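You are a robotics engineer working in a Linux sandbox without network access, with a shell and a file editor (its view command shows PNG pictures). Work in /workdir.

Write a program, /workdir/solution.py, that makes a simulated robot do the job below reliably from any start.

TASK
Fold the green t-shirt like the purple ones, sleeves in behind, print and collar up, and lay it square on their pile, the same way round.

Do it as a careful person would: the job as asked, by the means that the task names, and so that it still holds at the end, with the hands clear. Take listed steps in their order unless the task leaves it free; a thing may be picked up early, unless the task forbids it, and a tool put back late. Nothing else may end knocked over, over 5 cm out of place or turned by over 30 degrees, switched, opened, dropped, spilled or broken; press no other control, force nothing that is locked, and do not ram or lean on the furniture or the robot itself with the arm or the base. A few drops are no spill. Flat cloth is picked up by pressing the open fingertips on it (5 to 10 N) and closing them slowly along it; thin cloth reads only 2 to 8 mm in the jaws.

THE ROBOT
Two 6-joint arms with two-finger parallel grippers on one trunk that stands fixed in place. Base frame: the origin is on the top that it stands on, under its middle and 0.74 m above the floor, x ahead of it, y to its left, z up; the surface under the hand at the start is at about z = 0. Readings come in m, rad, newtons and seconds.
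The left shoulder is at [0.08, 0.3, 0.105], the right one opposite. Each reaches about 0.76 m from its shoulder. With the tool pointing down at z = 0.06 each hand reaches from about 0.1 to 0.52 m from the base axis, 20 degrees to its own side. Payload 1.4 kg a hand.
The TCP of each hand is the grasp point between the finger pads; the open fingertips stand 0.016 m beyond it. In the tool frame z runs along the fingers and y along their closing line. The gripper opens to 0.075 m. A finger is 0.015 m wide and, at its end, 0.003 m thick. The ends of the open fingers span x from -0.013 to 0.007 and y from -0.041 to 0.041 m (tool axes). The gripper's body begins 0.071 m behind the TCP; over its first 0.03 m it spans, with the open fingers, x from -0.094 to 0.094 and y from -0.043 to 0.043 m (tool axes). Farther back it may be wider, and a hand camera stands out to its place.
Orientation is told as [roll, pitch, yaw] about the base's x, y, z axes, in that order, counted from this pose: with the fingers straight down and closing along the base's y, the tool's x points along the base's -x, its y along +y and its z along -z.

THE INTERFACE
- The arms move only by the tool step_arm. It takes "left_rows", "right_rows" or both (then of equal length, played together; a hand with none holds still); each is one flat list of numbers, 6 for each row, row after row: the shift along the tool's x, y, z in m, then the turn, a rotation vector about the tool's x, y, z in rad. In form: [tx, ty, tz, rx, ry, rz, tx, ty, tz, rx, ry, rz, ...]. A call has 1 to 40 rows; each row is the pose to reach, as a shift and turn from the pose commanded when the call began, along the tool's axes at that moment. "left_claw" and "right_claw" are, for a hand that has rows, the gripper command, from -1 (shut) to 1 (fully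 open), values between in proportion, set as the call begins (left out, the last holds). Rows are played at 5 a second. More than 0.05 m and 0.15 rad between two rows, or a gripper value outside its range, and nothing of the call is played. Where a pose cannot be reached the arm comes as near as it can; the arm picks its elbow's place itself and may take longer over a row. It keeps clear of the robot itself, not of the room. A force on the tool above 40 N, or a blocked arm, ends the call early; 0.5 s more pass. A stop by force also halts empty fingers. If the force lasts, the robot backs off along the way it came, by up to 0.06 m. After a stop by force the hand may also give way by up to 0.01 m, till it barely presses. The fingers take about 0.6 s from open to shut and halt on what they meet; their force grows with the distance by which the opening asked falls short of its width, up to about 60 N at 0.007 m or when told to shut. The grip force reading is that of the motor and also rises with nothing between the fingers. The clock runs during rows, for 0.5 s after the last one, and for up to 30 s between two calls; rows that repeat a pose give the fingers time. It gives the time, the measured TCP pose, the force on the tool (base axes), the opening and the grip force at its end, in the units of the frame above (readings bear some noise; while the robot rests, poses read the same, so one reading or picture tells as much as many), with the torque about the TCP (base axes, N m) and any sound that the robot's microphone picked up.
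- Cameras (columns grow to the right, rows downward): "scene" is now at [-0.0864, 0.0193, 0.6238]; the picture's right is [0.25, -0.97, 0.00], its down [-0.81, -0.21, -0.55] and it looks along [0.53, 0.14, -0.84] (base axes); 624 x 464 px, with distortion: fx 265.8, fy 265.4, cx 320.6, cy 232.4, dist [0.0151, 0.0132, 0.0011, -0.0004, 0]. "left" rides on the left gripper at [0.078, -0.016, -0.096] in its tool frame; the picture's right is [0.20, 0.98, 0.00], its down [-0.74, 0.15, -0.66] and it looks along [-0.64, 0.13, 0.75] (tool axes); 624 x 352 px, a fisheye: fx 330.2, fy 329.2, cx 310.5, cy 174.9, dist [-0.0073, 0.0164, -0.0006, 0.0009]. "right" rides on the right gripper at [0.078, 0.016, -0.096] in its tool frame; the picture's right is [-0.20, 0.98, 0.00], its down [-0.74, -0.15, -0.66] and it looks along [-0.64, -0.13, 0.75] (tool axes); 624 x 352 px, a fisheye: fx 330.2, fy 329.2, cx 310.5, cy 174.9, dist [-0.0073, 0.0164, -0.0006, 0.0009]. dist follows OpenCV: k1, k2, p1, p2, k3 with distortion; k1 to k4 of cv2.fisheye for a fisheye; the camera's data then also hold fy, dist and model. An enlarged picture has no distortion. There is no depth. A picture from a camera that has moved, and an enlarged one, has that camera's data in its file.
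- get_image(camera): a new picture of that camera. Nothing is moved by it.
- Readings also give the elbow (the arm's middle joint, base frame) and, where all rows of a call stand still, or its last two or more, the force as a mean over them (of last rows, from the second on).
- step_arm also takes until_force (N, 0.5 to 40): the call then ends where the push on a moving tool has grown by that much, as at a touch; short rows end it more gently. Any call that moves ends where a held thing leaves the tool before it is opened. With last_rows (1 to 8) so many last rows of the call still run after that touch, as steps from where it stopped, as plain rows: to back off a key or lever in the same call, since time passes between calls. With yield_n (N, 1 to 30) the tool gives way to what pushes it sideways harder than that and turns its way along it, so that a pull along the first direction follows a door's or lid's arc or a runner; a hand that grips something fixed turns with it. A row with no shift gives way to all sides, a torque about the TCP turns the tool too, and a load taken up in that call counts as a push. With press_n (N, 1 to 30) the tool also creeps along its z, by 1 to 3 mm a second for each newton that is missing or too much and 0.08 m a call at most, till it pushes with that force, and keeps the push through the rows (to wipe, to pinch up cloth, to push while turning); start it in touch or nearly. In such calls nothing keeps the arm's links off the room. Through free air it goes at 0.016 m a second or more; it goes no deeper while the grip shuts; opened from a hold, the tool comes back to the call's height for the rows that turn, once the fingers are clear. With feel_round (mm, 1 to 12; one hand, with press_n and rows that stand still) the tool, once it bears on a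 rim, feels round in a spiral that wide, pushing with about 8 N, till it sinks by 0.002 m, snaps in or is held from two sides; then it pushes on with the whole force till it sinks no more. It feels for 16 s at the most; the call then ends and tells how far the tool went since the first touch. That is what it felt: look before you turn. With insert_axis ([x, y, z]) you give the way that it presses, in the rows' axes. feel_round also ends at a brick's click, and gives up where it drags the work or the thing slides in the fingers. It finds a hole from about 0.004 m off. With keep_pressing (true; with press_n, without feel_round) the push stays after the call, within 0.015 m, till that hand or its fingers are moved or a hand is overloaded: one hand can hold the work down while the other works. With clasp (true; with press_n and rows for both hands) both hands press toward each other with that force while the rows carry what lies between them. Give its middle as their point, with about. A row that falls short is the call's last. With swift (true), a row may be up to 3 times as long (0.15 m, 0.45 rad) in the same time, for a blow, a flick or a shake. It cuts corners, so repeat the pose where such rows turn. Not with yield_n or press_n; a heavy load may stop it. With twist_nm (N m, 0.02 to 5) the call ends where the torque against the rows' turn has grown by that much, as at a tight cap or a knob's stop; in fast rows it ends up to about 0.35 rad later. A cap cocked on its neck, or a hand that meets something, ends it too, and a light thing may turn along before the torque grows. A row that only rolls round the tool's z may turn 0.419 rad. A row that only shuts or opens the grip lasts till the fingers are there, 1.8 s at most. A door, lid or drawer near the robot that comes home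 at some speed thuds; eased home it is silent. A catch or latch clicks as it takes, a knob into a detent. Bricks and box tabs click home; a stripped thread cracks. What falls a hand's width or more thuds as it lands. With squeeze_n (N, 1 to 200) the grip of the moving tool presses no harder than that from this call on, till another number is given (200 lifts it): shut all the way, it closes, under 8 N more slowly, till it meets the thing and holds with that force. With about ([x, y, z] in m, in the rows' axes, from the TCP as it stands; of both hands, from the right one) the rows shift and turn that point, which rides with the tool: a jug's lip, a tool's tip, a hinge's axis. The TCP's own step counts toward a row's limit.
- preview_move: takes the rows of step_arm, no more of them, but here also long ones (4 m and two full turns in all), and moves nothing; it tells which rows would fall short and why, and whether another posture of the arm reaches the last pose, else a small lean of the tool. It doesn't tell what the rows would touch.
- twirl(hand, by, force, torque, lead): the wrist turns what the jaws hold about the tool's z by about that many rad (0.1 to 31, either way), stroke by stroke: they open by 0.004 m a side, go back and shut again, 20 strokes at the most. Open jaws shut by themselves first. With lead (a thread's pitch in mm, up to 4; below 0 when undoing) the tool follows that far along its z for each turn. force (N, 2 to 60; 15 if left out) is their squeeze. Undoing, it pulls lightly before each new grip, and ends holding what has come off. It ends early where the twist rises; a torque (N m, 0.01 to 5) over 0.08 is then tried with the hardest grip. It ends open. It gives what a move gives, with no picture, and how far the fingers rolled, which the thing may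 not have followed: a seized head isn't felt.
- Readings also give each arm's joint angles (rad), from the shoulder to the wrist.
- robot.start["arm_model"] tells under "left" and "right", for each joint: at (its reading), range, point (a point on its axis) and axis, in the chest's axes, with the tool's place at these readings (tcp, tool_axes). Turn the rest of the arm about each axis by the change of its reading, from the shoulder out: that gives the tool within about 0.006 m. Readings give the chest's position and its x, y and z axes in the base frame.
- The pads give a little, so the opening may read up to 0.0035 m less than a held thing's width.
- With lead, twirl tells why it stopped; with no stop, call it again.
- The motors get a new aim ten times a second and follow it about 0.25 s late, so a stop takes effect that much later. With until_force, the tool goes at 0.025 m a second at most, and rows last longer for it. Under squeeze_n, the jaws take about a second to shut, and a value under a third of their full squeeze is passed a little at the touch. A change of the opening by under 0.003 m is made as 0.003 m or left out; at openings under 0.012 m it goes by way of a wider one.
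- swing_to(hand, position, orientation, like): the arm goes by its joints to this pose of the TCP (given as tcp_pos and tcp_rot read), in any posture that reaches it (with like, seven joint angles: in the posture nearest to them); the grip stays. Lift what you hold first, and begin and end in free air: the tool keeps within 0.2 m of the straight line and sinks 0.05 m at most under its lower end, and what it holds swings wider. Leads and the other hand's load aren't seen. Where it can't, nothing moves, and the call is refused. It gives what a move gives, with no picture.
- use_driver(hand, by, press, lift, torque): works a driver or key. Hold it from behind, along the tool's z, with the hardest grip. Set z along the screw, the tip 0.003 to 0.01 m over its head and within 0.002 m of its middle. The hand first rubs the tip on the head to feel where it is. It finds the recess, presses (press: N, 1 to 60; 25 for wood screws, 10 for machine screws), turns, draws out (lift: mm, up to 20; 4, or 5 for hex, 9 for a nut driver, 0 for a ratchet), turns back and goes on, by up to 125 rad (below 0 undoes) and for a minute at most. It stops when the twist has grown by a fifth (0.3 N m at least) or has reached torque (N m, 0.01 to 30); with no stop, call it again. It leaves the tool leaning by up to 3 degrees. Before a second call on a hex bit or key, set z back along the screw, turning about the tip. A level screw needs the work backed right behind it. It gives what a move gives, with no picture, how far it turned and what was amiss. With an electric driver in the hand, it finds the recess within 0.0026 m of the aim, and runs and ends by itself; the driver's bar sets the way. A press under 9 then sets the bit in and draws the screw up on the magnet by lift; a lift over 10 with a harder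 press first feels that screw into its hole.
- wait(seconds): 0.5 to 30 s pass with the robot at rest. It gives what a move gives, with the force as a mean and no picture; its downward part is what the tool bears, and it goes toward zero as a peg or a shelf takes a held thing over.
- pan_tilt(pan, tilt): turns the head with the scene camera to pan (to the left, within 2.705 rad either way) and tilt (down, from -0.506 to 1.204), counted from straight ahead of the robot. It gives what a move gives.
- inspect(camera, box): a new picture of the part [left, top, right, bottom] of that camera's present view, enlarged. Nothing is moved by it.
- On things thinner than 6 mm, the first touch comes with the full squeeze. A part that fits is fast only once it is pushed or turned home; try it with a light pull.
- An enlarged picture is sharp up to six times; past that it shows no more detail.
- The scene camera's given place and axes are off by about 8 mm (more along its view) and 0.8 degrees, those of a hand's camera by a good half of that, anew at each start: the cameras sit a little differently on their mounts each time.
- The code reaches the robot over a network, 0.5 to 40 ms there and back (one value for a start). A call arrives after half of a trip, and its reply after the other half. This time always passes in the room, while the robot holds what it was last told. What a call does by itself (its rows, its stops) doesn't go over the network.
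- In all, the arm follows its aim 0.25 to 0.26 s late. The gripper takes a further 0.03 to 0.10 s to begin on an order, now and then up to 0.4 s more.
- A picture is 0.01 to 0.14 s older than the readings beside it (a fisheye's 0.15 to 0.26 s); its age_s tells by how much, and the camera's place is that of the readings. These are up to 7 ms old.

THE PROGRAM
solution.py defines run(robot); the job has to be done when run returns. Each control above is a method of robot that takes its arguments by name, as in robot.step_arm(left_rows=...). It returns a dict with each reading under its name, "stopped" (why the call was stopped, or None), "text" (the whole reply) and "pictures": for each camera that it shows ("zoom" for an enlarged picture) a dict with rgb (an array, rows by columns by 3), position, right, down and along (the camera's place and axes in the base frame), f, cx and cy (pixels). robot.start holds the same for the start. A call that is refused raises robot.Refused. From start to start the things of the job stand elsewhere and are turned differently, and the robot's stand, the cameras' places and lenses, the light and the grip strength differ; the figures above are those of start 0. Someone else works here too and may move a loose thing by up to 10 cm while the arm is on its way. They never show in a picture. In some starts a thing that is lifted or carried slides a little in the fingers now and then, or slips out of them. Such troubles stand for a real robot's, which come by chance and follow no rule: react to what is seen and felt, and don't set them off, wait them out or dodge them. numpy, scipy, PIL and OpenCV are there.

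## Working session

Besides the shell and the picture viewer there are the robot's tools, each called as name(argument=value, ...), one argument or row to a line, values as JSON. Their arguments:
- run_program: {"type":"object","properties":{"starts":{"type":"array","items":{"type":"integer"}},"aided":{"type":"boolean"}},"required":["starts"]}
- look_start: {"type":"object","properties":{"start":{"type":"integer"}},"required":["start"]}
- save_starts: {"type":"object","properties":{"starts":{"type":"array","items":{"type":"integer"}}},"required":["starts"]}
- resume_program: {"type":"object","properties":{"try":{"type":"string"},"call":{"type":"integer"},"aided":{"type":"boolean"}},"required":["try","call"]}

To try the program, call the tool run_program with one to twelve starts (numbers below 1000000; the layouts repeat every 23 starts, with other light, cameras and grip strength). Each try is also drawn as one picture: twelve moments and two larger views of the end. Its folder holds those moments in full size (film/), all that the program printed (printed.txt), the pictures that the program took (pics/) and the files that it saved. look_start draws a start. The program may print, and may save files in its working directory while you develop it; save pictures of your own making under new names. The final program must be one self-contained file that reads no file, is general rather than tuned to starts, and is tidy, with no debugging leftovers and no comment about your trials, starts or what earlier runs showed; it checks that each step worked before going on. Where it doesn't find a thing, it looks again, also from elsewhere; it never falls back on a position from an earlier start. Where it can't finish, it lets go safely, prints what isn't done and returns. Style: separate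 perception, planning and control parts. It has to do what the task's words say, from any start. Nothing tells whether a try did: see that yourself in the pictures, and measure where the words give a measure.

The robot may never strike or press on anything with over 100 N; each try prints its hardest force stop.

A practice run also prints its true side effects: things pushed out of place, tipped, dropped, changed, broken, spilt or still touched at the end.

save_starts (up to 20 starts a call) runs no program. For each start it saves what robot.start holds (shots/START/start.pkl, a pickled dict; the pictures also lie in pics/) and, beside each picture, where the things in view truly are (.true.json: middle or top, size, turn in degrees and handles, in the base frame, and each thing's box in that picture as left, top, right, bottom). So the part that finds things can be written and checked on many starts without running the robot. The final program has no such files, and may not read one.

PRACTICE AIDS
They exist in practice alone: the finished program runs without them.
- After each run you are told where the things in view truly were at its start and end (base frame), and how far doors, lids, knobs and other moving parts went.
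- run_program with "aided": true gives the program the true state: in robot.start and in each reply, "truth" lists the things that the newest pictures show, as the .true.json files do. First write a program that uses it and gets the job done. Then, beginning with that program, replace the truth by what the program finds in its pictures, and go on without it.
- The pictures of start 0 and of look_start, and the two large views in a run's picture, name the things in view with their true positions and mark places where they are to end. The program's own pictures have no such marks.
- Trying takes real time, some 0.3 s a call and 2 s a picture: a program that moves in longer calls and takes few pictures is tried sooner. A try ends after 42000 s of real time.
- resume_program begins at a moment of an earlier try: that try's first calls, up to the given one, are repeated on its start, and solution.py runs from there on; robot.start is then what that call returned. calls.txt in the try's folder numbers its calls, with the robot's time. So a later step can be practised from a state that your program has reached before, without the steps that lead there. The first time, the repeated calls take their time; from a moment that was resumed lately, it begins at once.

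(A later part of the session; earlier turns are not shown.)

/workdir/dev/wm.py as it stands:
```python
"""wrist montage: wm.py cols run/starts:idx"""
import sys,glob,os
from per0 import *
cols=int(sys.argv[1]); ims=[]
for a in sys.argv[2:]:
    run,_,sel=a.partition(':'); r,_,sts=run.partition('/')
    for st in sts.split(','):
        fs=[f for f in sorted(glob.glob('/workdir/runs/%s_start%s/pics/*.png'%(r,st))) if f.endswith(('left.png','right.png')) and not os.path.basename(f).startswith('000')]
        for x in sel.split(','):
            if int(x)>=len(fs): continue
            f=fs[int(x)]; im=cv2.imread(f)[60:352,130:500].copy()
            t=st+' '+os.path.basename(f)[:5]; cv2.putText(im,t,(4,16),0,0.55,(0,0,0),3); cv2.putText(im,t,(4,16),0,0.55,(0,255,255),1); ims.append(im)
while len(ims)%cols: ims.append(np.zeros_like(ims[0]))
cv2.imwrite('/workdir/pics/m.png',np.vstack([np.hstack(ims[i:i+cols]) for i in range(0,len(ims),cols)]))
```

run_program(
  starts=[0,1,2,3,4,5,6,7,8,9,11,12],
  aided=true,
)

```text
start 0: the program ran to its end; ended at 14 s after 16 calls; force stops 0; side effects: night tee is still touched; picture: runs/013_start0/film.png
truly, at the start (base frame, m): green t-shirt middle [0.311, 0.027, 0.002], its own corners (two of the hem, then the upper outer ends) [[0.586, 0.185, 0.002], [0.554, -0.178, 0.003], [0.16, -0.235, 0.003], [0.209, 0.311, 0.003]], the middle of its top edge [0.088, 0.047, 0.002], 100% lying open; folded purple t-shirt middle [0.46, 0.408, 0.031], turned 89.0 degrees; folded purple t-shirt middle [0.454, 0.401, 0.01], turned 87.0 degrees
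truly, at the end (base frame, m): green t-shirt middle [0.309, 0.02, 0.002], its own corners (two of the hem, then the upper outer ends) [[0.581, 0.183, 0.002], [0.555, -0.18, 0.002], [0.161, -0.234, 0.0], [0.204, 0.303, 0.002]], the middle of its top edge [0.088, 0.036, 0.002], 100% lying open; folded purple t-shirt middle [0.46, 0.408, 0.031], turned 89.0 degrees; folded purple t-shirt middle [0.454, 0.401, 0.01], turned 87.0 degrees
ERR Blocked('empty sleeve')
78

start 1: the program ran to its end; ended at 68 s after 63 calls; force stops 0; side effects: night tee is still touched; picture: runs/013_start1/film.png
truly, at the start (base frame, m): green t-shirt middle [0.33, 0.027, 0.002], its own corners (two of the hem, then the upper outer ends) [[0.588, 0.212, 0.002], [0.591, -0.153, 0.003], [0.205, -0.248, 0.003], [0.201, 0.301, 0.003]], the middle of its top edge [0.106, 0.025, 0.002], 100% lying open; folded purple t-shirt middle [0.408, 0.405, 0.031], turned 99.0 degrees; folded purple t-shirt middle [0.403, 0.398, 0.01], turned 96.0 degrees
truly, at the end (base frame, m): green t-shirt middle [0.323, 0.035, 0.006], its own corners (two of the hem, then the upper outer ends) [[0.533, 0.197, 0.001], [0.567, -0.028, 0.014], [0.208, 0.078, 0.008], [0.21, -0.025, 0.018]], the middle of its top edge [0.102, 0.051, 0.002], 59% lying open; folded purple t-shirt middle [0.403, 0.398, 0.01], turned 96.0 degrees; folded purple t-shirt middle [0.408, 0.405, 0.031], turned 99.0 degrees
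ERR Blocked('empty hem')
616

start 2: the program ran to its end; ended at 7 s after 12 calls; force stops 0; side effects: none; picture: runs/013_start2/film.png
truly, at the start (base frame, m): green t-shirt middle [0.317, -0.022, 0.002], its own corners (two of the hem, then the upper outer ends) [[0.589, 0.14, 0.002], [0.562, -0.223, 0.003], [0.169, -0.286, 0.003], [0.211, 0.261, 0.003]], the middle of its top edge [0.093, -0.005, 0.002], 100% lying open; folded purple t-shirt middle [0.393, 0.363, 0.031], turned 89.0 degrees; folded purple t-shirt middle [0.387, 0.357, 0.01], turned 86.0 degrees
truly, at the end (base frame, m): green t-shirt middle [0.317, -0.022, 0.002], its own corners (two of the hem, then the upper outer ends) [[0.589, 0.14, 0.002], [0.562, -0.223, 0.003], [0.169, -0.286, 0.003], [0.211, 0.261, 0.003]], the middle of its top edge [0.093, -0.005, 0.002], 100% lying open; folded purple t-shirt middle [0.393, 0.363, 0.031], turned 89.0 degrees; folded purple t-shirt middle [0.387, 0.357, 0.01], turned 86.0 degrees
ERR Blocked("sleeve down: arm can: row 3 (row 3: the arm would meet the robot's body; short by 0.007 m and 0.0 rad)")
7

start 3: the program ran to its end; ended at 94 s after 91 calls; force stops 0; side effects: night tee is still touched; picture: runs/013_start3/film.png
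truly, at the start (base frame, m): green t-shirt middle [0.299, 0.016, 0.002], its own corners (two of the hem, then the upper outer ends) [[0.581, 0.161, 0.002], [0.531, -0.2, 0.003], [0.136, -0.238, 0.003], [0.211, 0.306, 0.003]], the middle of its top edge [0.077, 0.047, 0.002], 100% lying open; folded purple t-shirt middle [0.432, 0.361, 0.031], turned 83.0 degrees; folded purple t-shirt middle [0.425, 0.356, 0.01], turned 80.0 degrees
truly, at the end (base frame, m): green t-shirt middle [0.24, 0.03, 0.012], its own corners (two of the hem, then the upper outer ends) [[0.145, 0.119, 0.045], [0.115, -0.04, 0.015], [0.232, 0.073, 0.008], [0.214, -0.011, 0.01]], the middle of its top edge [0.123, 0.046, 0.002], 30% lying open; folded purple t-shirt middle [0.424, 0.353, 0.01], turned 81.0 degrees; folded purple t-shirt middle [0.43, 0.359, 0.031], turned 84.0 degrees
ERR Blocked("lay: rm can: row 12 (row 12: the arm would meet the robot's body; short by 0.008 m and 0.017 rad)")
848

start 4: the program ran to its end; ended at 101 s after 104 calls; force stops 0; side effects: night tee is still touched; picture: runs/013_start4/film.png
truly, at the start (base frame, m): green t-shirt middle [0.305, -0.035, 0.002], its own corners (two of the hem, then the upper outer ends) [[0.567, 0.145, 0.002], [0.563, -0.219, 0.003], [0.176, -0.308, 0.003], [0.181, 0.241, 0.003]], the middle of its top edge [0.081, -0.033, 0.002], 100% lying open; folded purple t-shirt middle [0.379, 0.356, 0.031], turned 83.0 degrees; folded purple t-shirt middle [0.372, 0.35, 0.01], turned 80.0 degrees
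truly, at the end (base frame, m): green t-shirt middle [0.261, -0.019, 0.017], its own corners (two of the hem, then the upper outer ends) [[0.184, 0.058, 0.063], [0.134, -0.084, 0.038], [0.239, 0.027, 0.01], [0.242, -0.056, 0.016]], the middle of its top edge [0.135, -0.025, 0.002], 30% lying open; folded purple t-shirt middle [0.372, 0.35, 0.01], turned 80.0 degrees; folded purple t-shirt middle [0.379, 0.356, 0.031], turned 83.0 degrees
ERR Blocked('lay: rm can: row 11 (row 11: the arm would meet the other arm; short by 0.02 m and 0.07 rad)')
865

start 5: the program ran to its end; ended at 27 s after 27 calls; force stops 0; side effects: none; picture: runs/013_start5/film.png
truly, at the start (base frame, m): green t-shirt middle [0.325, 0.017, 0.002], its own corners (two of the hem, then the upper outer ends) [[0.585, 0.199, 0.002], [0.584, -0.166, 0.003], [0.197, -0.257, 0.003], [0.198, 0.292, 0.003]], the middle of its top edge [0.101, 0.018, 0.002], 100% lying open; folded purple t-shirt middle [0.461, 0.394, 0.031], turned 88.0 degrees; folded purple t-shirt middle [0.455, 0.388, 0.01], turned 86.0 degrees
truly, at the end (base frame, m): green t-shirt middle [0.323, 0.037, 0.004], its own corners (two of the hem, then the upper outer ends) [[0.58, 0.195, 0.002], [0.579, -0.118, 0.015], [0.216, 0.035, 0.011], [0.194, 0.281, 0.001]], the middle of its top edge [0.102, 0.027, 0.002], 84% lying open; folded purple t-shirt middle [0.455, 0.388, 0.01], turned 86.0 degrees; folded purple t-shirt middle [0.461, 0.394, 0.031], turned 88.0 degrees
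ERR Blocked("sleeve down: rm can: row 3 (row 3: the arm would meet the robot's body; short by 0.008 m and 0.0 rad)")
232

start 6: the program ran to its end; ended at 121 s after 102 calls; force stops 0; side effects: night tee is still touched; picture: runs/013_start6/film.png
truly, at the start (base frame, m): green t-shirt middle [0.306, 0.006, 0.002], its own corners (two of the hem, then the upper outer ends) [[0.588, 0.153, 0.002], [0.539, -0.209, 0.003], [0.143, -0.249, 0.003], [0.216, 0.296, 0.003]], the middle of its top edge [0.084, 0.036, 0.002], 100% lying open; folded purple t-shirt middle [0.489, 0.35, 0.031], turned 86.0 degrees; folded purple t-shirt middle [0.483, 0.344, 0.01], turned 84.0 degrees
truly, at the end (base frame, m): green t-shirt middle [0.158, -0.002, 0.024], its own corners (two of the hem, then the upper outer ends) [[0.2, -0.005, 0.001], [0.235, -0.09, 0.001], [0.161, 0.021, 0.038], [0.16, -0.054, 0.005]], the middle of its top edge [0.239, -0.007, 0.001], 18% lying open
ERR Blocked(" up: rm can: row 2 (row 2: the arm would meet the robot's body; short by 0.019 m and 0.017 rad)")
1020

start 7: the program ran to its end; ended at 68 s after 65 calls; force stops 0; side effects: night tee is still touched; picture: runs/013_start7/film.png
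truly, at the start (base frame, m): green t-shirt middle [0.304, 0.017, 0.002], its own corners (two of the hem, then the upper outer ends) [[0.573, 0.187, 0.002], [0.555, -0.177, 0.003], [0.164, -0.251, 0.003], [0.191, 0.298, 0.003]], the middle of its top edge [0.081, 0.028, 0.002], 100% lying open; folded purple t-shirt middle [0.362, 0.417, 0.031], turned 87.0 degrees; folded purple t-shirt middle [0.356, 0.411, 0.01], turned 84.0 degrees
truly, at the end (base frame, m): green t-shirt middle [0.3, 0.015, 0.006], its own corners (two of the hem, then the upper outer ends) [[0.529, 0.178, 0.004], [0.542, -0.062, 0.019], [0.19, 0.059, 0.01], [0.178, -0.019, 0.013]], the middle of its top edge [0.079, 0.029, 0.002], 63% lying open; folded purple t-shirt middle [0.359, 0.408, 0.031], turned 89.0 degrees; folded purple t-shirt middle [0.356, 0.409, 0.01], turned 85.0 degrees
ERR Blocked('empty hem')
564

start 8: the program ran to its end; ended at 56 s after 54 calls; force stops 0; side effects: night tee is still touched; picture: runs/013_start8/film.png
truly, at the start (base frame, m): green t-shirt middle [0.315, 0.022, 0.002], its own corners (two of the hem, then the upper outer ends) [[0.59, 0.179, 0.002], [0.556, -0.184, 0.003], [0.162, -0.239, 0.003], [0.214, 0.307, 0.003]], the middle of its top edge [0.092, 0.043, 0.002], 100% lying open; folded purple t-shirt middle [0.396, 0.414, 0.031], turned 90.0 degrees; folded purple t-shirt middle [0.391, 0.408, 0.01], turned 87.0 degrees
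truly, at the end (base frame, m): green t-shirt middle [0.314, 0.021, 0.006], its own corners (two of the hem, then the upper outer ends) [[0.587, 0.11, 0.012], [0.548, -0.139, 0.017], [0.21, 0.055, 0.018], [0.19, 0.021, 0.011]], the middle of its top edge [0.091, 0.044, 0.002], 67% lying open; folded purple t-shirt middle [0.395, 0.413, 0.031], turned 90.0 degrees; folded purple t-shirt middle [0.39, 0.407, 0.01], turned 88.0 degrees
ERR Blocked('empty hem')
566

start 9: the program ran to its end; ended at 71 s after 67 calls; force stops 0; side effects: night tee is still touched; picture: runs/013_start9/film.png
truly, at the start (base frame, m): green t-shirt middle [0.317, 0.012, 0.002], its own corners (two of the hem, then the upper outer ends) [[0.586, 0.18, 0.002], [0.567, -0.184, 0.003], [0.176, -0.255, 0.003], [0.205, 0.293, 0.003]], the middle of its top edge [0.094, 0.024, 0.002], 100% lying open; folded purple t-shirt middle [0.444, 0.38, 0.031], turned 89.0 degrees; folded purple t-shirt middle [0.439, 0.374, 0.01], turned 87.0 degrees
truly, at the end (base frame, m): green t-shirt middle [0.308, 0.006, 0.007], its own corners (two of the hem, then the upper outer ends) [[0.499, 0.177, 0.002], [0.563, -0.074, 0.011], [0.203, 0.069, 0.011], [0.188, -0.051, 0.022]], the middle of its top edge [0.092, 0.022, 0.002], 57% lying open; folded purple t-shirt middle [0.439, 0.374, 0.01], turned 87.0 degrees; folded purple t-shirt middle [0.444, 0.38, 0.031], turned 89.0 degrees
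ERR Blocked('empty hem')
654

start 11: the program ran to its end; ended at 73 s after 65 calls; force stops 0; side effects: none; picture: runs/013_start11/film.png
truly, at the start (base frame, m): green t-shirt middle [0.325, -0.034, 0.002], its own corners (two of the hem, then the upper outer ends) [[0.572, 0.165, 0.002], [0.597, -0.199, 0.003], [0.217, -0.317, 0.003], [0.18, 0.231, 0.003]], the middle of its top edge [0.102, -0.05, 0.002], 100% lying open; folded purple t-shirt middle [0.433, 0.299, 0.031], turned 100.0 degrees; folded purple t-shirt middle [0.428, 0.291, 0.01], turned 97.0 degrees
truly, at the end (base frame, m): green t-shirt middle [0.323, -0.034, 0.006], its own corners (two of the hem, then the upper outer ends) [[0.57, 0.055, 0.019], [0.572, -0.062, 0.015], [0.21, 0.008, 0.012], [0.199, -0.079, 0.013]], the middle of its top edge [0.102, -0.059, 0.002], 57% lying open; folded purple t-shirt middle [0.428, 0.291, 0.01], turned 97.0 degrees; folded purple t-shirt middle [0.433, 0.299, 0.031], turned 100.0 degrees
ERR Blocked('empty hem')
593

start 12: the program ran to its end; ended at 60 s after 55 calls; force stops 0; side effects: night tee is still touched; picture: runs/013_start12/film.png
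truly, at the start (base frame, m): green t-shirt middle [0.311, -0.006, 0.002], its own corners (two of the hem, then the upper outer ends) [[0.564, 0.186, 0.002], [0.577, -0.179, 0.003], [0.193, -0.284, 0.003], [0.174, 0.265, 0.003]], the middle of its top edge [0.087, -0.013, 0.002], 100% lying open; folded purple t-shirt middle [0.402, 0.392, 0.031], turned 112.0 degrees; folded purple t-shirt middle [0.399, 0.384, 0.01], turned 109.0 degrees
truly, at the end (base frame, m): green t-shirt middle [0.305, -0.013, 0.006], its own corners (two of the hem, then the upper outer ends) [[0.517, 0.169, 0.002], [0.559, -0.076, 0.016], [0.194, 0.025, 0.011], [0.199, -0.048, 0.024]], the middle of its top edge [0.084, -0.032, 0.002], 62% lying open; folded purple t-shirt middle [0.399, 0.384, 0.01], turned 109.0 degrees; folded purple t-shirt middle [0.402, 0.392, 0.031], turned 112.0 degrees
ERR Blocked('empty hem')
560
```

```bash
cd /workdir/dev; for k in 0 1 3 4 5 6 7 8 9 11 12; do echo "== $k" $(grep -E "^(PINCH|corner)" ../runs/013_start$k/log.txt | sed 's/corner [a-z]* off//; s/PINCH//; s/gap //g; s/moved/m/g; s/left/L/g; s/right/R/g; s/\. */ /3g' | tr -d '\n' | tr -s ' ' | cut -c1-330); done; grep -h -E "STRIP|PACKET|neck moved" ../runs/013_start[346]/log.txt | cut -c1-170; python3 tv.py 6 0.005 0.04,0.64,-0.25,0.25 0.62 013/1,7,8,9,11,12:-1 013/3,4,6:5,7
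```

```text
== 0 [-6. -9.] [ 7. -5.] sleeve R 0.0000 m 4
== 1 [ 9. -22.] [-3. 16.] sleeve R 0.0016 m 9 [ 5. 10.] [-2. 2.] sleeve L 0.0021 m 7 [-15. -4.] [14. -3.] hem R 0.0018 m 7 [6. 5.] [2. 3.] hem L 0.0000 m 9
== 3 [-7. -6.] [10. -7.] sleeve R 0.0018 m 6 [2. 6.] [6. 5.] sleeve L 0.0018 m 3 [-22. 4.] [22. -8.] hem R 0.0022 m 10 [-7. 5.] [13. 1.] hem L 0.0018 m 16 [ 1. -2.] [4. 8.] [-3. 0.] [-6. -4.] half L 0.0032 m 16 R 0.0025 m 15
== 4 [ 9. -25.] [-3. 15.] sleeve R 0.0013 m 7 [-11. 1.] [16. 6.] sleeve L 0.0016 m 8 [-27. -1.] [18. -8.] hem R 0.0018 m 8 [-13. 1.] [14. 5.] hem L 0.0022 m 8 [ -4. -12.] [-23. -2.] [16. 2.] [22. -1.] half L 0.0036 m 19 R 0.0037 m 15
== 5 [-3. -2.] [ 3. -8.] sleeve R 0.0015 m 11 [-3. 9.]
== 6 [ 3. -5.] [ 0. -5.] sleeve R 0.0019 m 11 [-4. 5.] [6. 5.] sleeve L 0.0019 m 9 [-9. 2.] [ 9. -5.] hem R 0.0021 m 11 [6. 6.] [0. 4.] hem L 0.0020 m 7 [-8. 3.] [16. 8.] [5. 2.] [-20. -0.] half L 0.0022 m 17 R 0.0034 m 13 [-10. 1.] [ 1. -0.] one L 0.0054 m 24
== 7 [ 0. -3.] [ 2. -7.] sleeve R 0.0014 m 9 [3. 9.] [3. 5.] sleeve L 0.0022 m 9 [-11. -1.] [10. -3.] hem R 0.0022 m 7 [-2. -0.] [4. 3.] hem L 0.0000 m 5
== 8 [ 2. -5.] [ 0. -7.] sleeve R 0.0020 m 8 [2. 4.] [0. 7.] sleeve L 0.0016 m 8 [-28. -2.] [ 5. -20.] hem R 0.0000 m 11
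== 9 [ 2. -5.] [ 1. -5.] sleeve R 0.0018 m 8 [1. 3.] [3. 3.] sleeve L 0.0022 m 8 [-9. -1.] [ 8. -5.] hem R 0.0022 m 9 [-14. 5.] [7. 6.] hem L 0.0000 m 8
== 11 [ 3. -8.] [ 2. -2.] sleeve R 0.0021 m 8 [-14. 4.] [16. 7.] sleeve L 0.0013 m 9 [-12. -1.] [14. -4.] hem R 0.0021 m 12 [-40. 2.] [30. 35.] hem L 0.0000 m -15
== 12 [ 3. -8.] [-0. -5.] sleeve R 0.0022 m 8 [5. 0.] [-1. 6.] sleeve L 0.0022 m 10 [ 1. -2.] [ 5. -1.] hem R 0.0022 m 9 [ 9. -1.] [-2. 0.] hem L 0.0000 m 7
STRIP 0.223 [(106, -107), (110, -109), (111, -111), (113, -112), (116, -117), (119, -123), (154, -153), (165, -171)]
STRIP 0.222 [(106, -107), (110, -109), (111, -111), (113, -113), (116, -115), (118, -118), (153, -118), (165, -118)]
STRIP 0.222 [(106, -106), (110, -109), (111, -111), (113, -113), (115, -115), (117, -118), (120, -119), (120, -120)]
neck moved [0.051 0.003]
STRIP 0.221 [(106, -105), (109, -109), (109, -111), (112, -112), (115, -116), (119, -144), (131, -170), (165, -156)]
STRIP 0.22 [(107, -105), (109, -109), (109, -111), (111, -111), (114, -112), (117, -113), (129, -115), (161, -114)]
STRIP 0.219 [(107, -106), (108, -109), (109, -111), (110, -110), (111, -112), (112, -112), (114, -113), (111, -112)]
neck moved [0.054 0.004]
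STRIP 0.214 [(103, -101), (106, -106), (106, -107), (108, -108), (111, -109), (117, -114), (162, -141), (152, -163)]
STRIP 0.213 [(104, -101), (106, -106), (106, -107), (108, -108), (110, -108), (116, -110), (159, -112), (152, -112)]
STRIP 0.216 [(102, -100), (106, -106), (108, -108), (110, -110), (113, -112), (117, -115), (118, -118), (118, -120)]
neck moved [0.058 0.006]
PACKET packet [0.122 0.018 0.   ] -5.1 0.253 0.273 [(129, -127), (134, -136), (126, -135), (115, -133)]
```

View /workdir/pics/m.png

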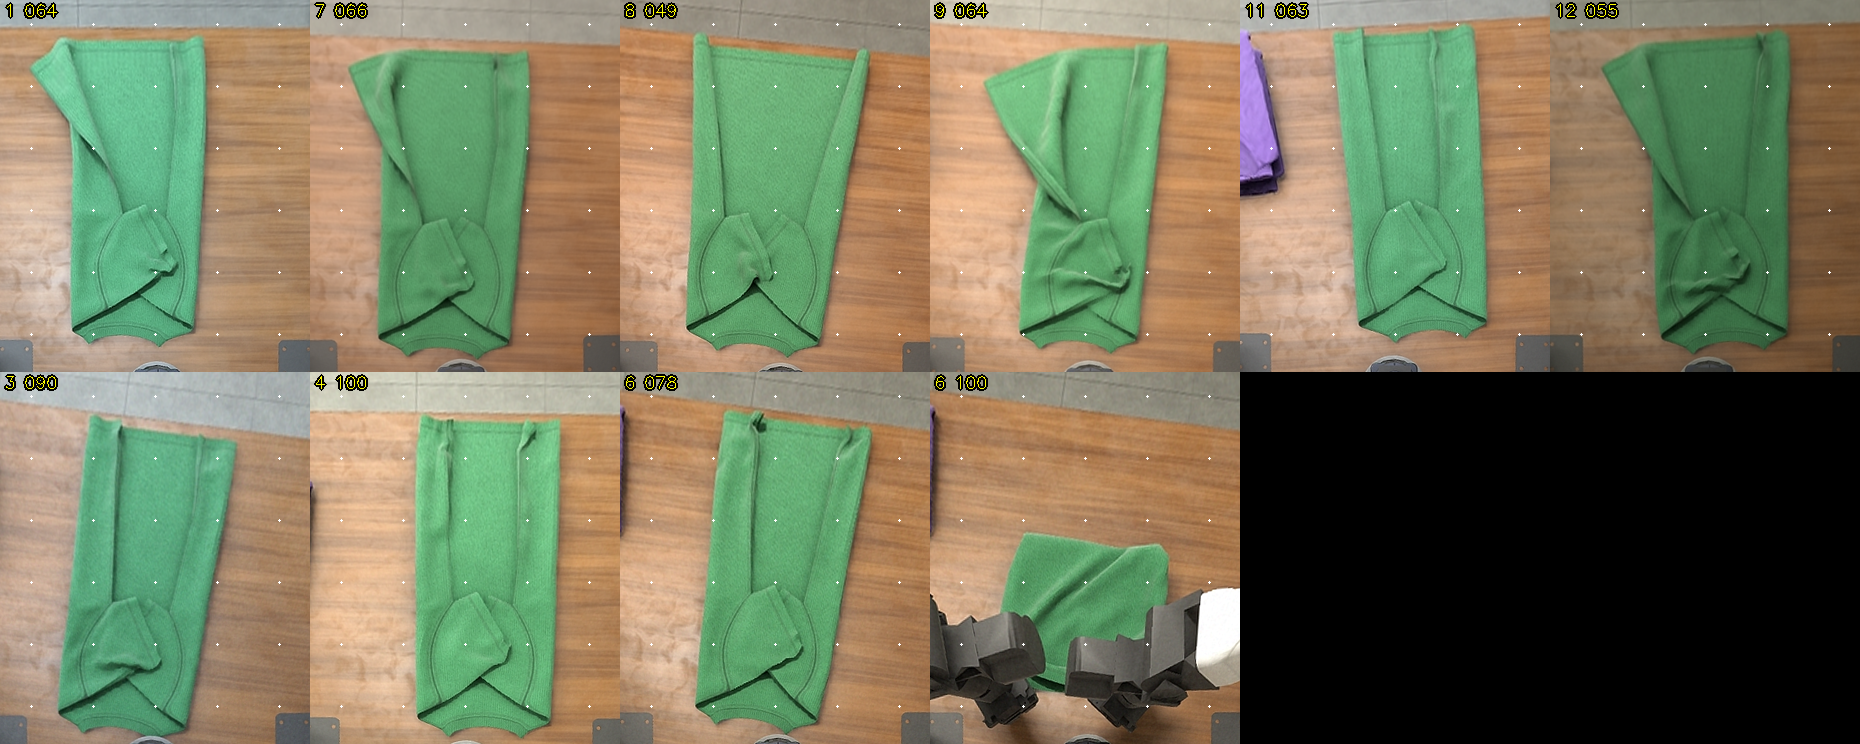

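```bash
cd /workdir/dev; python3 wm.py 5 013/1,7,9:4,5,6,7 013/12:6,7 013/0:0,1 013/4:8,9,10,11; cp ../pics/m.png ../pics/m2.png; python3 mm.py 4 460 013/6:19..; ls ../runs/013_start6/pics | grep png | tail -14 | tr '\n' ' '
```

```text
062_zoom.png 066_left.png 071_left.png 078_zoom.png 083_left.png 084_right.png 088_left.png 089_right.png 098_zoom.png 100_zoom.png 106_zoom.png 109_left.png 114_left.png 118_zoom.png 
```

View /workdir/pics/m2.png

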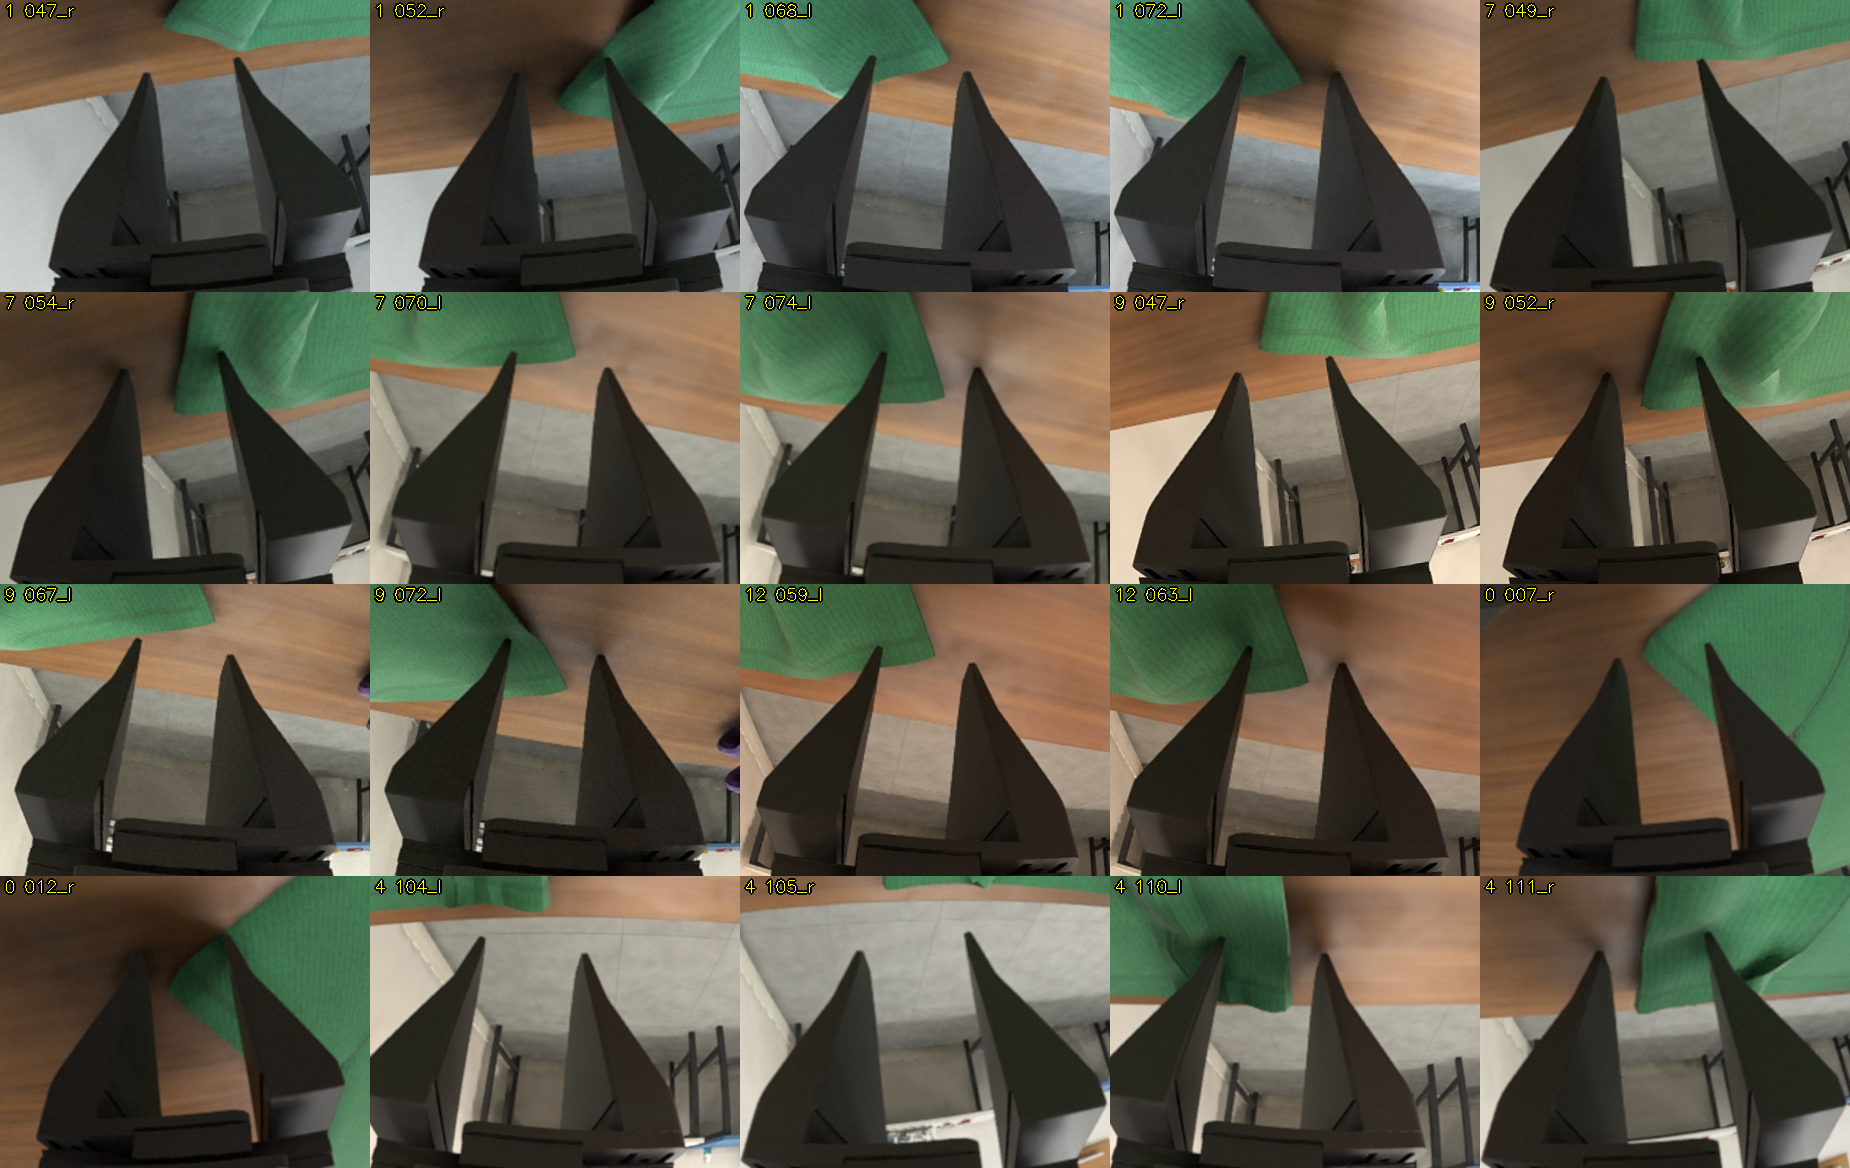

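```bash
cd /workdir/dev; wc -l *.py; cat kin.py ctl.py
```

```text
   11 a1.py
   15 cchk.py
   24 cdata.py
   37 cfit.py
   29 cfit2.py
   19 coll.py
  126 ctl.py
   69 ctl0.py
   24 e1.py
   35 e2.py
   15 e3.py
   11 e4.py
   38 e5.py
   24 e6.py
   34 e7.py
   43 e8.py
  151 exp.py
  200 exp2.py
   46 fake.py
   21 fit1.py
   17 fit2.py
   81 kin.py
   22 mm.py
   15 mont.py
  117 per.py
   22 per0.py
   16 reach.py
   20 tv.py
    1 tv2.py
    7 v1.py
   16 v2.py
   12 v3.py
   14 wm.py
 1332 total
import math
import numpy as np
from scipy.spatial.transform import Rotation

DOWN = np.diag([-1.0, 1.0, -1.0])
TIP = np.array([-0.003, 0.0, 0.016])

def rot(v):
    return Rotation.from_rotvec(v).as_matrix()

def rotvec(R):
    return Rotation.from_matrix(R).as_rotvec()

def axis_rot(a, t):
    K = np.array([[0, -a[2], a[1]], [a[2], 0, -a[0]], [-a[1], a[0], 0]])
    return np.eye(3) + math.sin(t) * K + (1 - math.cos(t)) * K @ K

def from_rpy(rpy):
    return Rotation.from_euler("xyz", rpy).as_matrix() @ DOWN

class Chain:
    def __init__(self, model, chest):
        self.live = [i for i, a in enumerate(model["axis"]) if np.linalg.norm(a) > 0.5]
        pick = lambda key: np.array([model[key][i] for i in self.live], float)
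        self.at, self.range = pick("at"), pick("range")
        self.axis = pick("axis"); self.axis /= np.linalg.norm(self.axis, axis=1)[:, None]
        self.point = pick("point") + chest
        self.tcp = np.array(model["tcp"]) + chest
        self.tool = Rotation.from_matrix(np.array(model["tool_axes"]).T).as_matrix()
        self.tcp = self.tcp + self.tool @ TIP

    def forward(self, q):
        R, t = np.eye(3), np.zeros(3)
        axes, points = [], []
        for a, p, d in zip(self.axis, self.point, q - self.at):
            axes.append(R @ a); points.append(R @ p + t)
            Rj = axis_rot(a, d)
            t = t + R @ (p - Rj @ p)
            R = R @ Rj
        return R @ self.tcp + t, R @ self.tool, np.array(axes), np.array(points)

    def solve(self, pos, R, q=None, margin=0.03, iters=40):
        if q is None:
            q = self.at.copy()
            d = pos - self.point[0]
            q[0] = math.atan2(d[1], d[0]) * self.axis[0][2]
        lo, hi = self.range[:, 0] + margin, self.range[:, 1] - margin
        for _ in range(iters):
            p, Rq, axes, points = self.forward(q)
            e = np.r_[pos - p, 0.2 * rotvec(R @ Rq.T)]
            if e @ e < 1e-8: break
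            J = np.vstack([np.cross(axes, p - points).T, 0.2 * axes.T])
            dq = np.linalg.solve(J.T @ J + 1e-4 * np.eye(6), J.T @ e)
            q = np.clip(q + dq * min(1, 0.4 / np.abs(dq).max()), lo, hi)
        return q, float(np.linalg.norm(e))

    def nearest(self, pos, R, q=None, margin=0.06):
        """Joint angles that put the TCP at pos with its axes as near to R as the joints allow."""
        if q is None:
            q = self.at.copy()
            d = pos - self.point[0]
            q[0] = math.atan2(d[1], d[0]) * self.axis[0][2]
        lo, hi = self.range[:, 0] + margin, self.range[:, 1] - margin
        lo[2] = 0.5
        q = np.clip(q, lo, hi)
        for _ in range(60):
            p, Rq, axes, points = self.forward(q)
            e = np.r_[pos - p, 0.02 * rotvec(R @ Rq.T)]
            J = np.vstack([np.cross(axes, p - points).T, 0.02 * axes.T])
            free = np.ones(6, bool)
            while True:
                Jf = J * free
                dq = np.linalg.solve(Jf.T @ Jf + 2e-5 * np.eye(6), Jf.T @ e)
                stuck = free & (((q <= lo) & (dq < 0)) | ((q >= hi) & (dq > 0)))
                if not stuck.any(): break
                free &= ~stuck
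            step = np.abs(dq).max()
            q = np.clip(q + dq * min(1, 0.3 / (step + 1e-12)), lo, hi)
            if step < 3e-4: break
        p, Rq, _, _ = self.forward(q)
        return q, p, Rq

import re
SIDES = ("left", "right")
UP = np.array([0.0, 0.0, 1.0])
ROW_TIME = 0.2
PLAY = np.array([0.005, 0.022, 0.016, 0.019, 0.015, 0.012])
STIFFNESS = np.array([80.0, 80.0, 80.0, 10.0, 10.0, 10.0])
LOG = open("log.txt", "w", buffering=1)

def log(*a):
    print(*a, file=LOG)

def lean(yaw, tilt, roll=0.0):
    """Tool axes: fingers lean by tilt toward the azimuth yaw, rolled about themselves."""
    return rot([0, 0, yaw]) @ rot([0, -tilt, 0]) @ DOWN @ rot([0, 0, roll])

def blend(R0, R1, t):
    return R0 @ rot(rotvec(R0.T @ R1) * t)

def claw_for(gap):
    return 2 * gap / 0.075 - 1

class Blocked(Exception):
    pass

class Arm:
    def __init__(self, side, start):
        self.side = side
        self.chain = Chain(start["arm_model"][side], np.array(start["chest position"]))
        self.read(start)
        self.sent = self.q.copy()

    def read(self, reply):
        self.q = np.array(reply[self.side + "_joint angles"])[self.chain.live]
        self.R = from_rpy(reply[self.side + "_tcp_rot"])
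        self.pos = np.array(reply[self.side + "_tcp_pos"]) + self.R @ TIP
        self.gap = reply[self.side + "_finger_gap"]
        self.force = np.array(reply[self.side + "_ft_force"])

    def tcp(self, q):
        p, R = self.chain.forward(q)[:2]
        return p - R @ TIP, R

    def rows(self, aims):
        p0, R0 = self.tcp(self.sent)
        return [float(v) for p, R in map(self.tcp, aims) for v in np.r_[R0.T @ (p - p0), rotvec(R0.T @ R)]]

    def joints(self, path):
        q, out = self.q, []
        for pos, R in path:
            q, p, _ = self.chain.nearest(pos, R, q)
            out.append(q)
        return out

    def aims(self, wanted, push=None, hold=2):
        """Joint aims that lead the wanted angles by the joints' friction and by a push."""
        lead = np.clip(self.sent - self.q, -PLAY, PLAY)
        before, out = self.q, []
        for q in wanted:
            lead = np.clip(lead + 5 * (q - before), -PLAY, PLAY)
            before = q
            out.append(q + lead)
        if push is not None:
            p, _, axes, points = self.chain.forward(wanted[-1])
            give = np.cross(axes, p - points) @ push / STIFFNESS
            give += np.clip(3 * give, -PLAY, PLAY)
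            out += [wanted[-1] + give] * hold
        return [np.clip(q, self.chain.range[:, 0] + 0.025, self.chain.range[:, 1] - 0.025) for q in out]

class Rig:
    def __init__(self, robot):
        self.robot = robot
        self.arms = {s: Arm(s, robot.start) for s in SIDES}
        self.last = robot.start

    def play(self, aims, tag="", gap=None, **options):
        """Send joint aims as rows, split where a step would be too long."""
        n = max(len(a) for a in aims.values())
        aims = {s: [self.arms[s].sent] + a + [a[-1]] * (n - len(a)) for s, a in aims.items()}
        rows = {s: [] for s in aims}
        for k in range(n):
            parts = 1
            for s, a in aims.items():
                (p0, R0), (p1, R1) = map(self.arms[s].tcp, a[k:k + 2])
                parts = max(parts, math.ceil(np.linalg.norm(p1 - p0) / 0.047), math.ceil(np.linalg.norm(rotvec(R0.T @ R1)) / 0.14))
            for s, a in aims.items():
                rows[s] += [a[k] + (a[k + 1] - a[k]) * i / parts for i in range(1, parts + 1)]
        for first in range(0, len(rows[s]), 40):
            call = dict(options)
            for s, qs in rows.items():
                arm = self.arms[s]
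                call[s + "_rows"] = arm.rows(qs[first:first + 40])
                if gap is not None:
                    call[s + "_claw"] = claw_for(gap[s] if isinstance(gap, dict) else gap)
                arm.sent = qs[first:first + 40][-1]
            self.last = r = self.robot.step_arm(**call)
            for arm in self.arms.values():
                arm.read(r)
            extra = [l for l in r['text'].split('\n') if not (l.startswith(('left_', 'right_', 'chest', 'head', 'clock')) or 'joints allow' in l)]
            log(tag, 't=%.1f' % r['clock'], r['stopped'] or '', *['| %s %s lead %s F %s gap %.4f' % (s[0], self.arms[s].pos.round(4), ((self.arms[s].sent - self.arms[s].q) * 1000).round().astype(int).tolist(), r[s + '_ft_force'], r[s + '_finger_gap']) for s in aims], *extra)
            short = max(map(float, re.findall(r"short by ([0-9.]+) m", r["text"])), default=0.0)
            if r["stopped"] or short > 0.006:
                for s in aims:
                    self.arms[s].sent = self.arms[s].q.copy()
                raise Blocked(r["stopped"] or tag + ": " + " ".join(extra)[50:200])

    def follow(self, paths, tag="", push=None, **options):
        self.play({s: self.arms[s].aims(self.arms[s].joints(p), push) for s, p in paths.items()}, tag, **options)
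        log('      err', *['%s %s %.0fdeg' % (s[0], ((self.arms[s].pos - p[-1][0]) * 1000).round(1), np.degrees(np.linalg.norm(rotvec(self.arms[s].R.T @ p[-1][1])))) for s, p in paths.items()])

    def move(self, goals, tag="", speed=0.22, **options):
        """Straight lines through each hand's list of poses, the hands in step."""
        at = {s: (self.arms[s].pos, self.arms[s].R) for s in goals}
        paths = {s: [] for s in goals}
        for k in range(max(len(g) for g in goals.values())):
            to = {s: g[min(k, len(g) - 1)] for s, g in goals.items()}
            n = max(max(np.linalg.norm(to[s][0] - at[s][0]) / (speed * ROW_TIME), np.linalg.norm(rotvec(at[s][1].T @ to[s][1])) / 0.13) for s in goals)
            n = max(1, math.ceil(n))
            for s in goals:
                (p0, R0), (p1, R1) = at[s], to[s]
                paths[s] += [(p0 + (p1 - p0) * i / n, blend(R0, R1, i / n)) for i in range(1, n + 1)]
            at = to
        self.follow(paths, tag, **options)

    def grip(self, sides, gap, tag="", **options):
        self.play({s: [self.arms[s].sent] for s in sides}, tag, gap=gap, **options)
```

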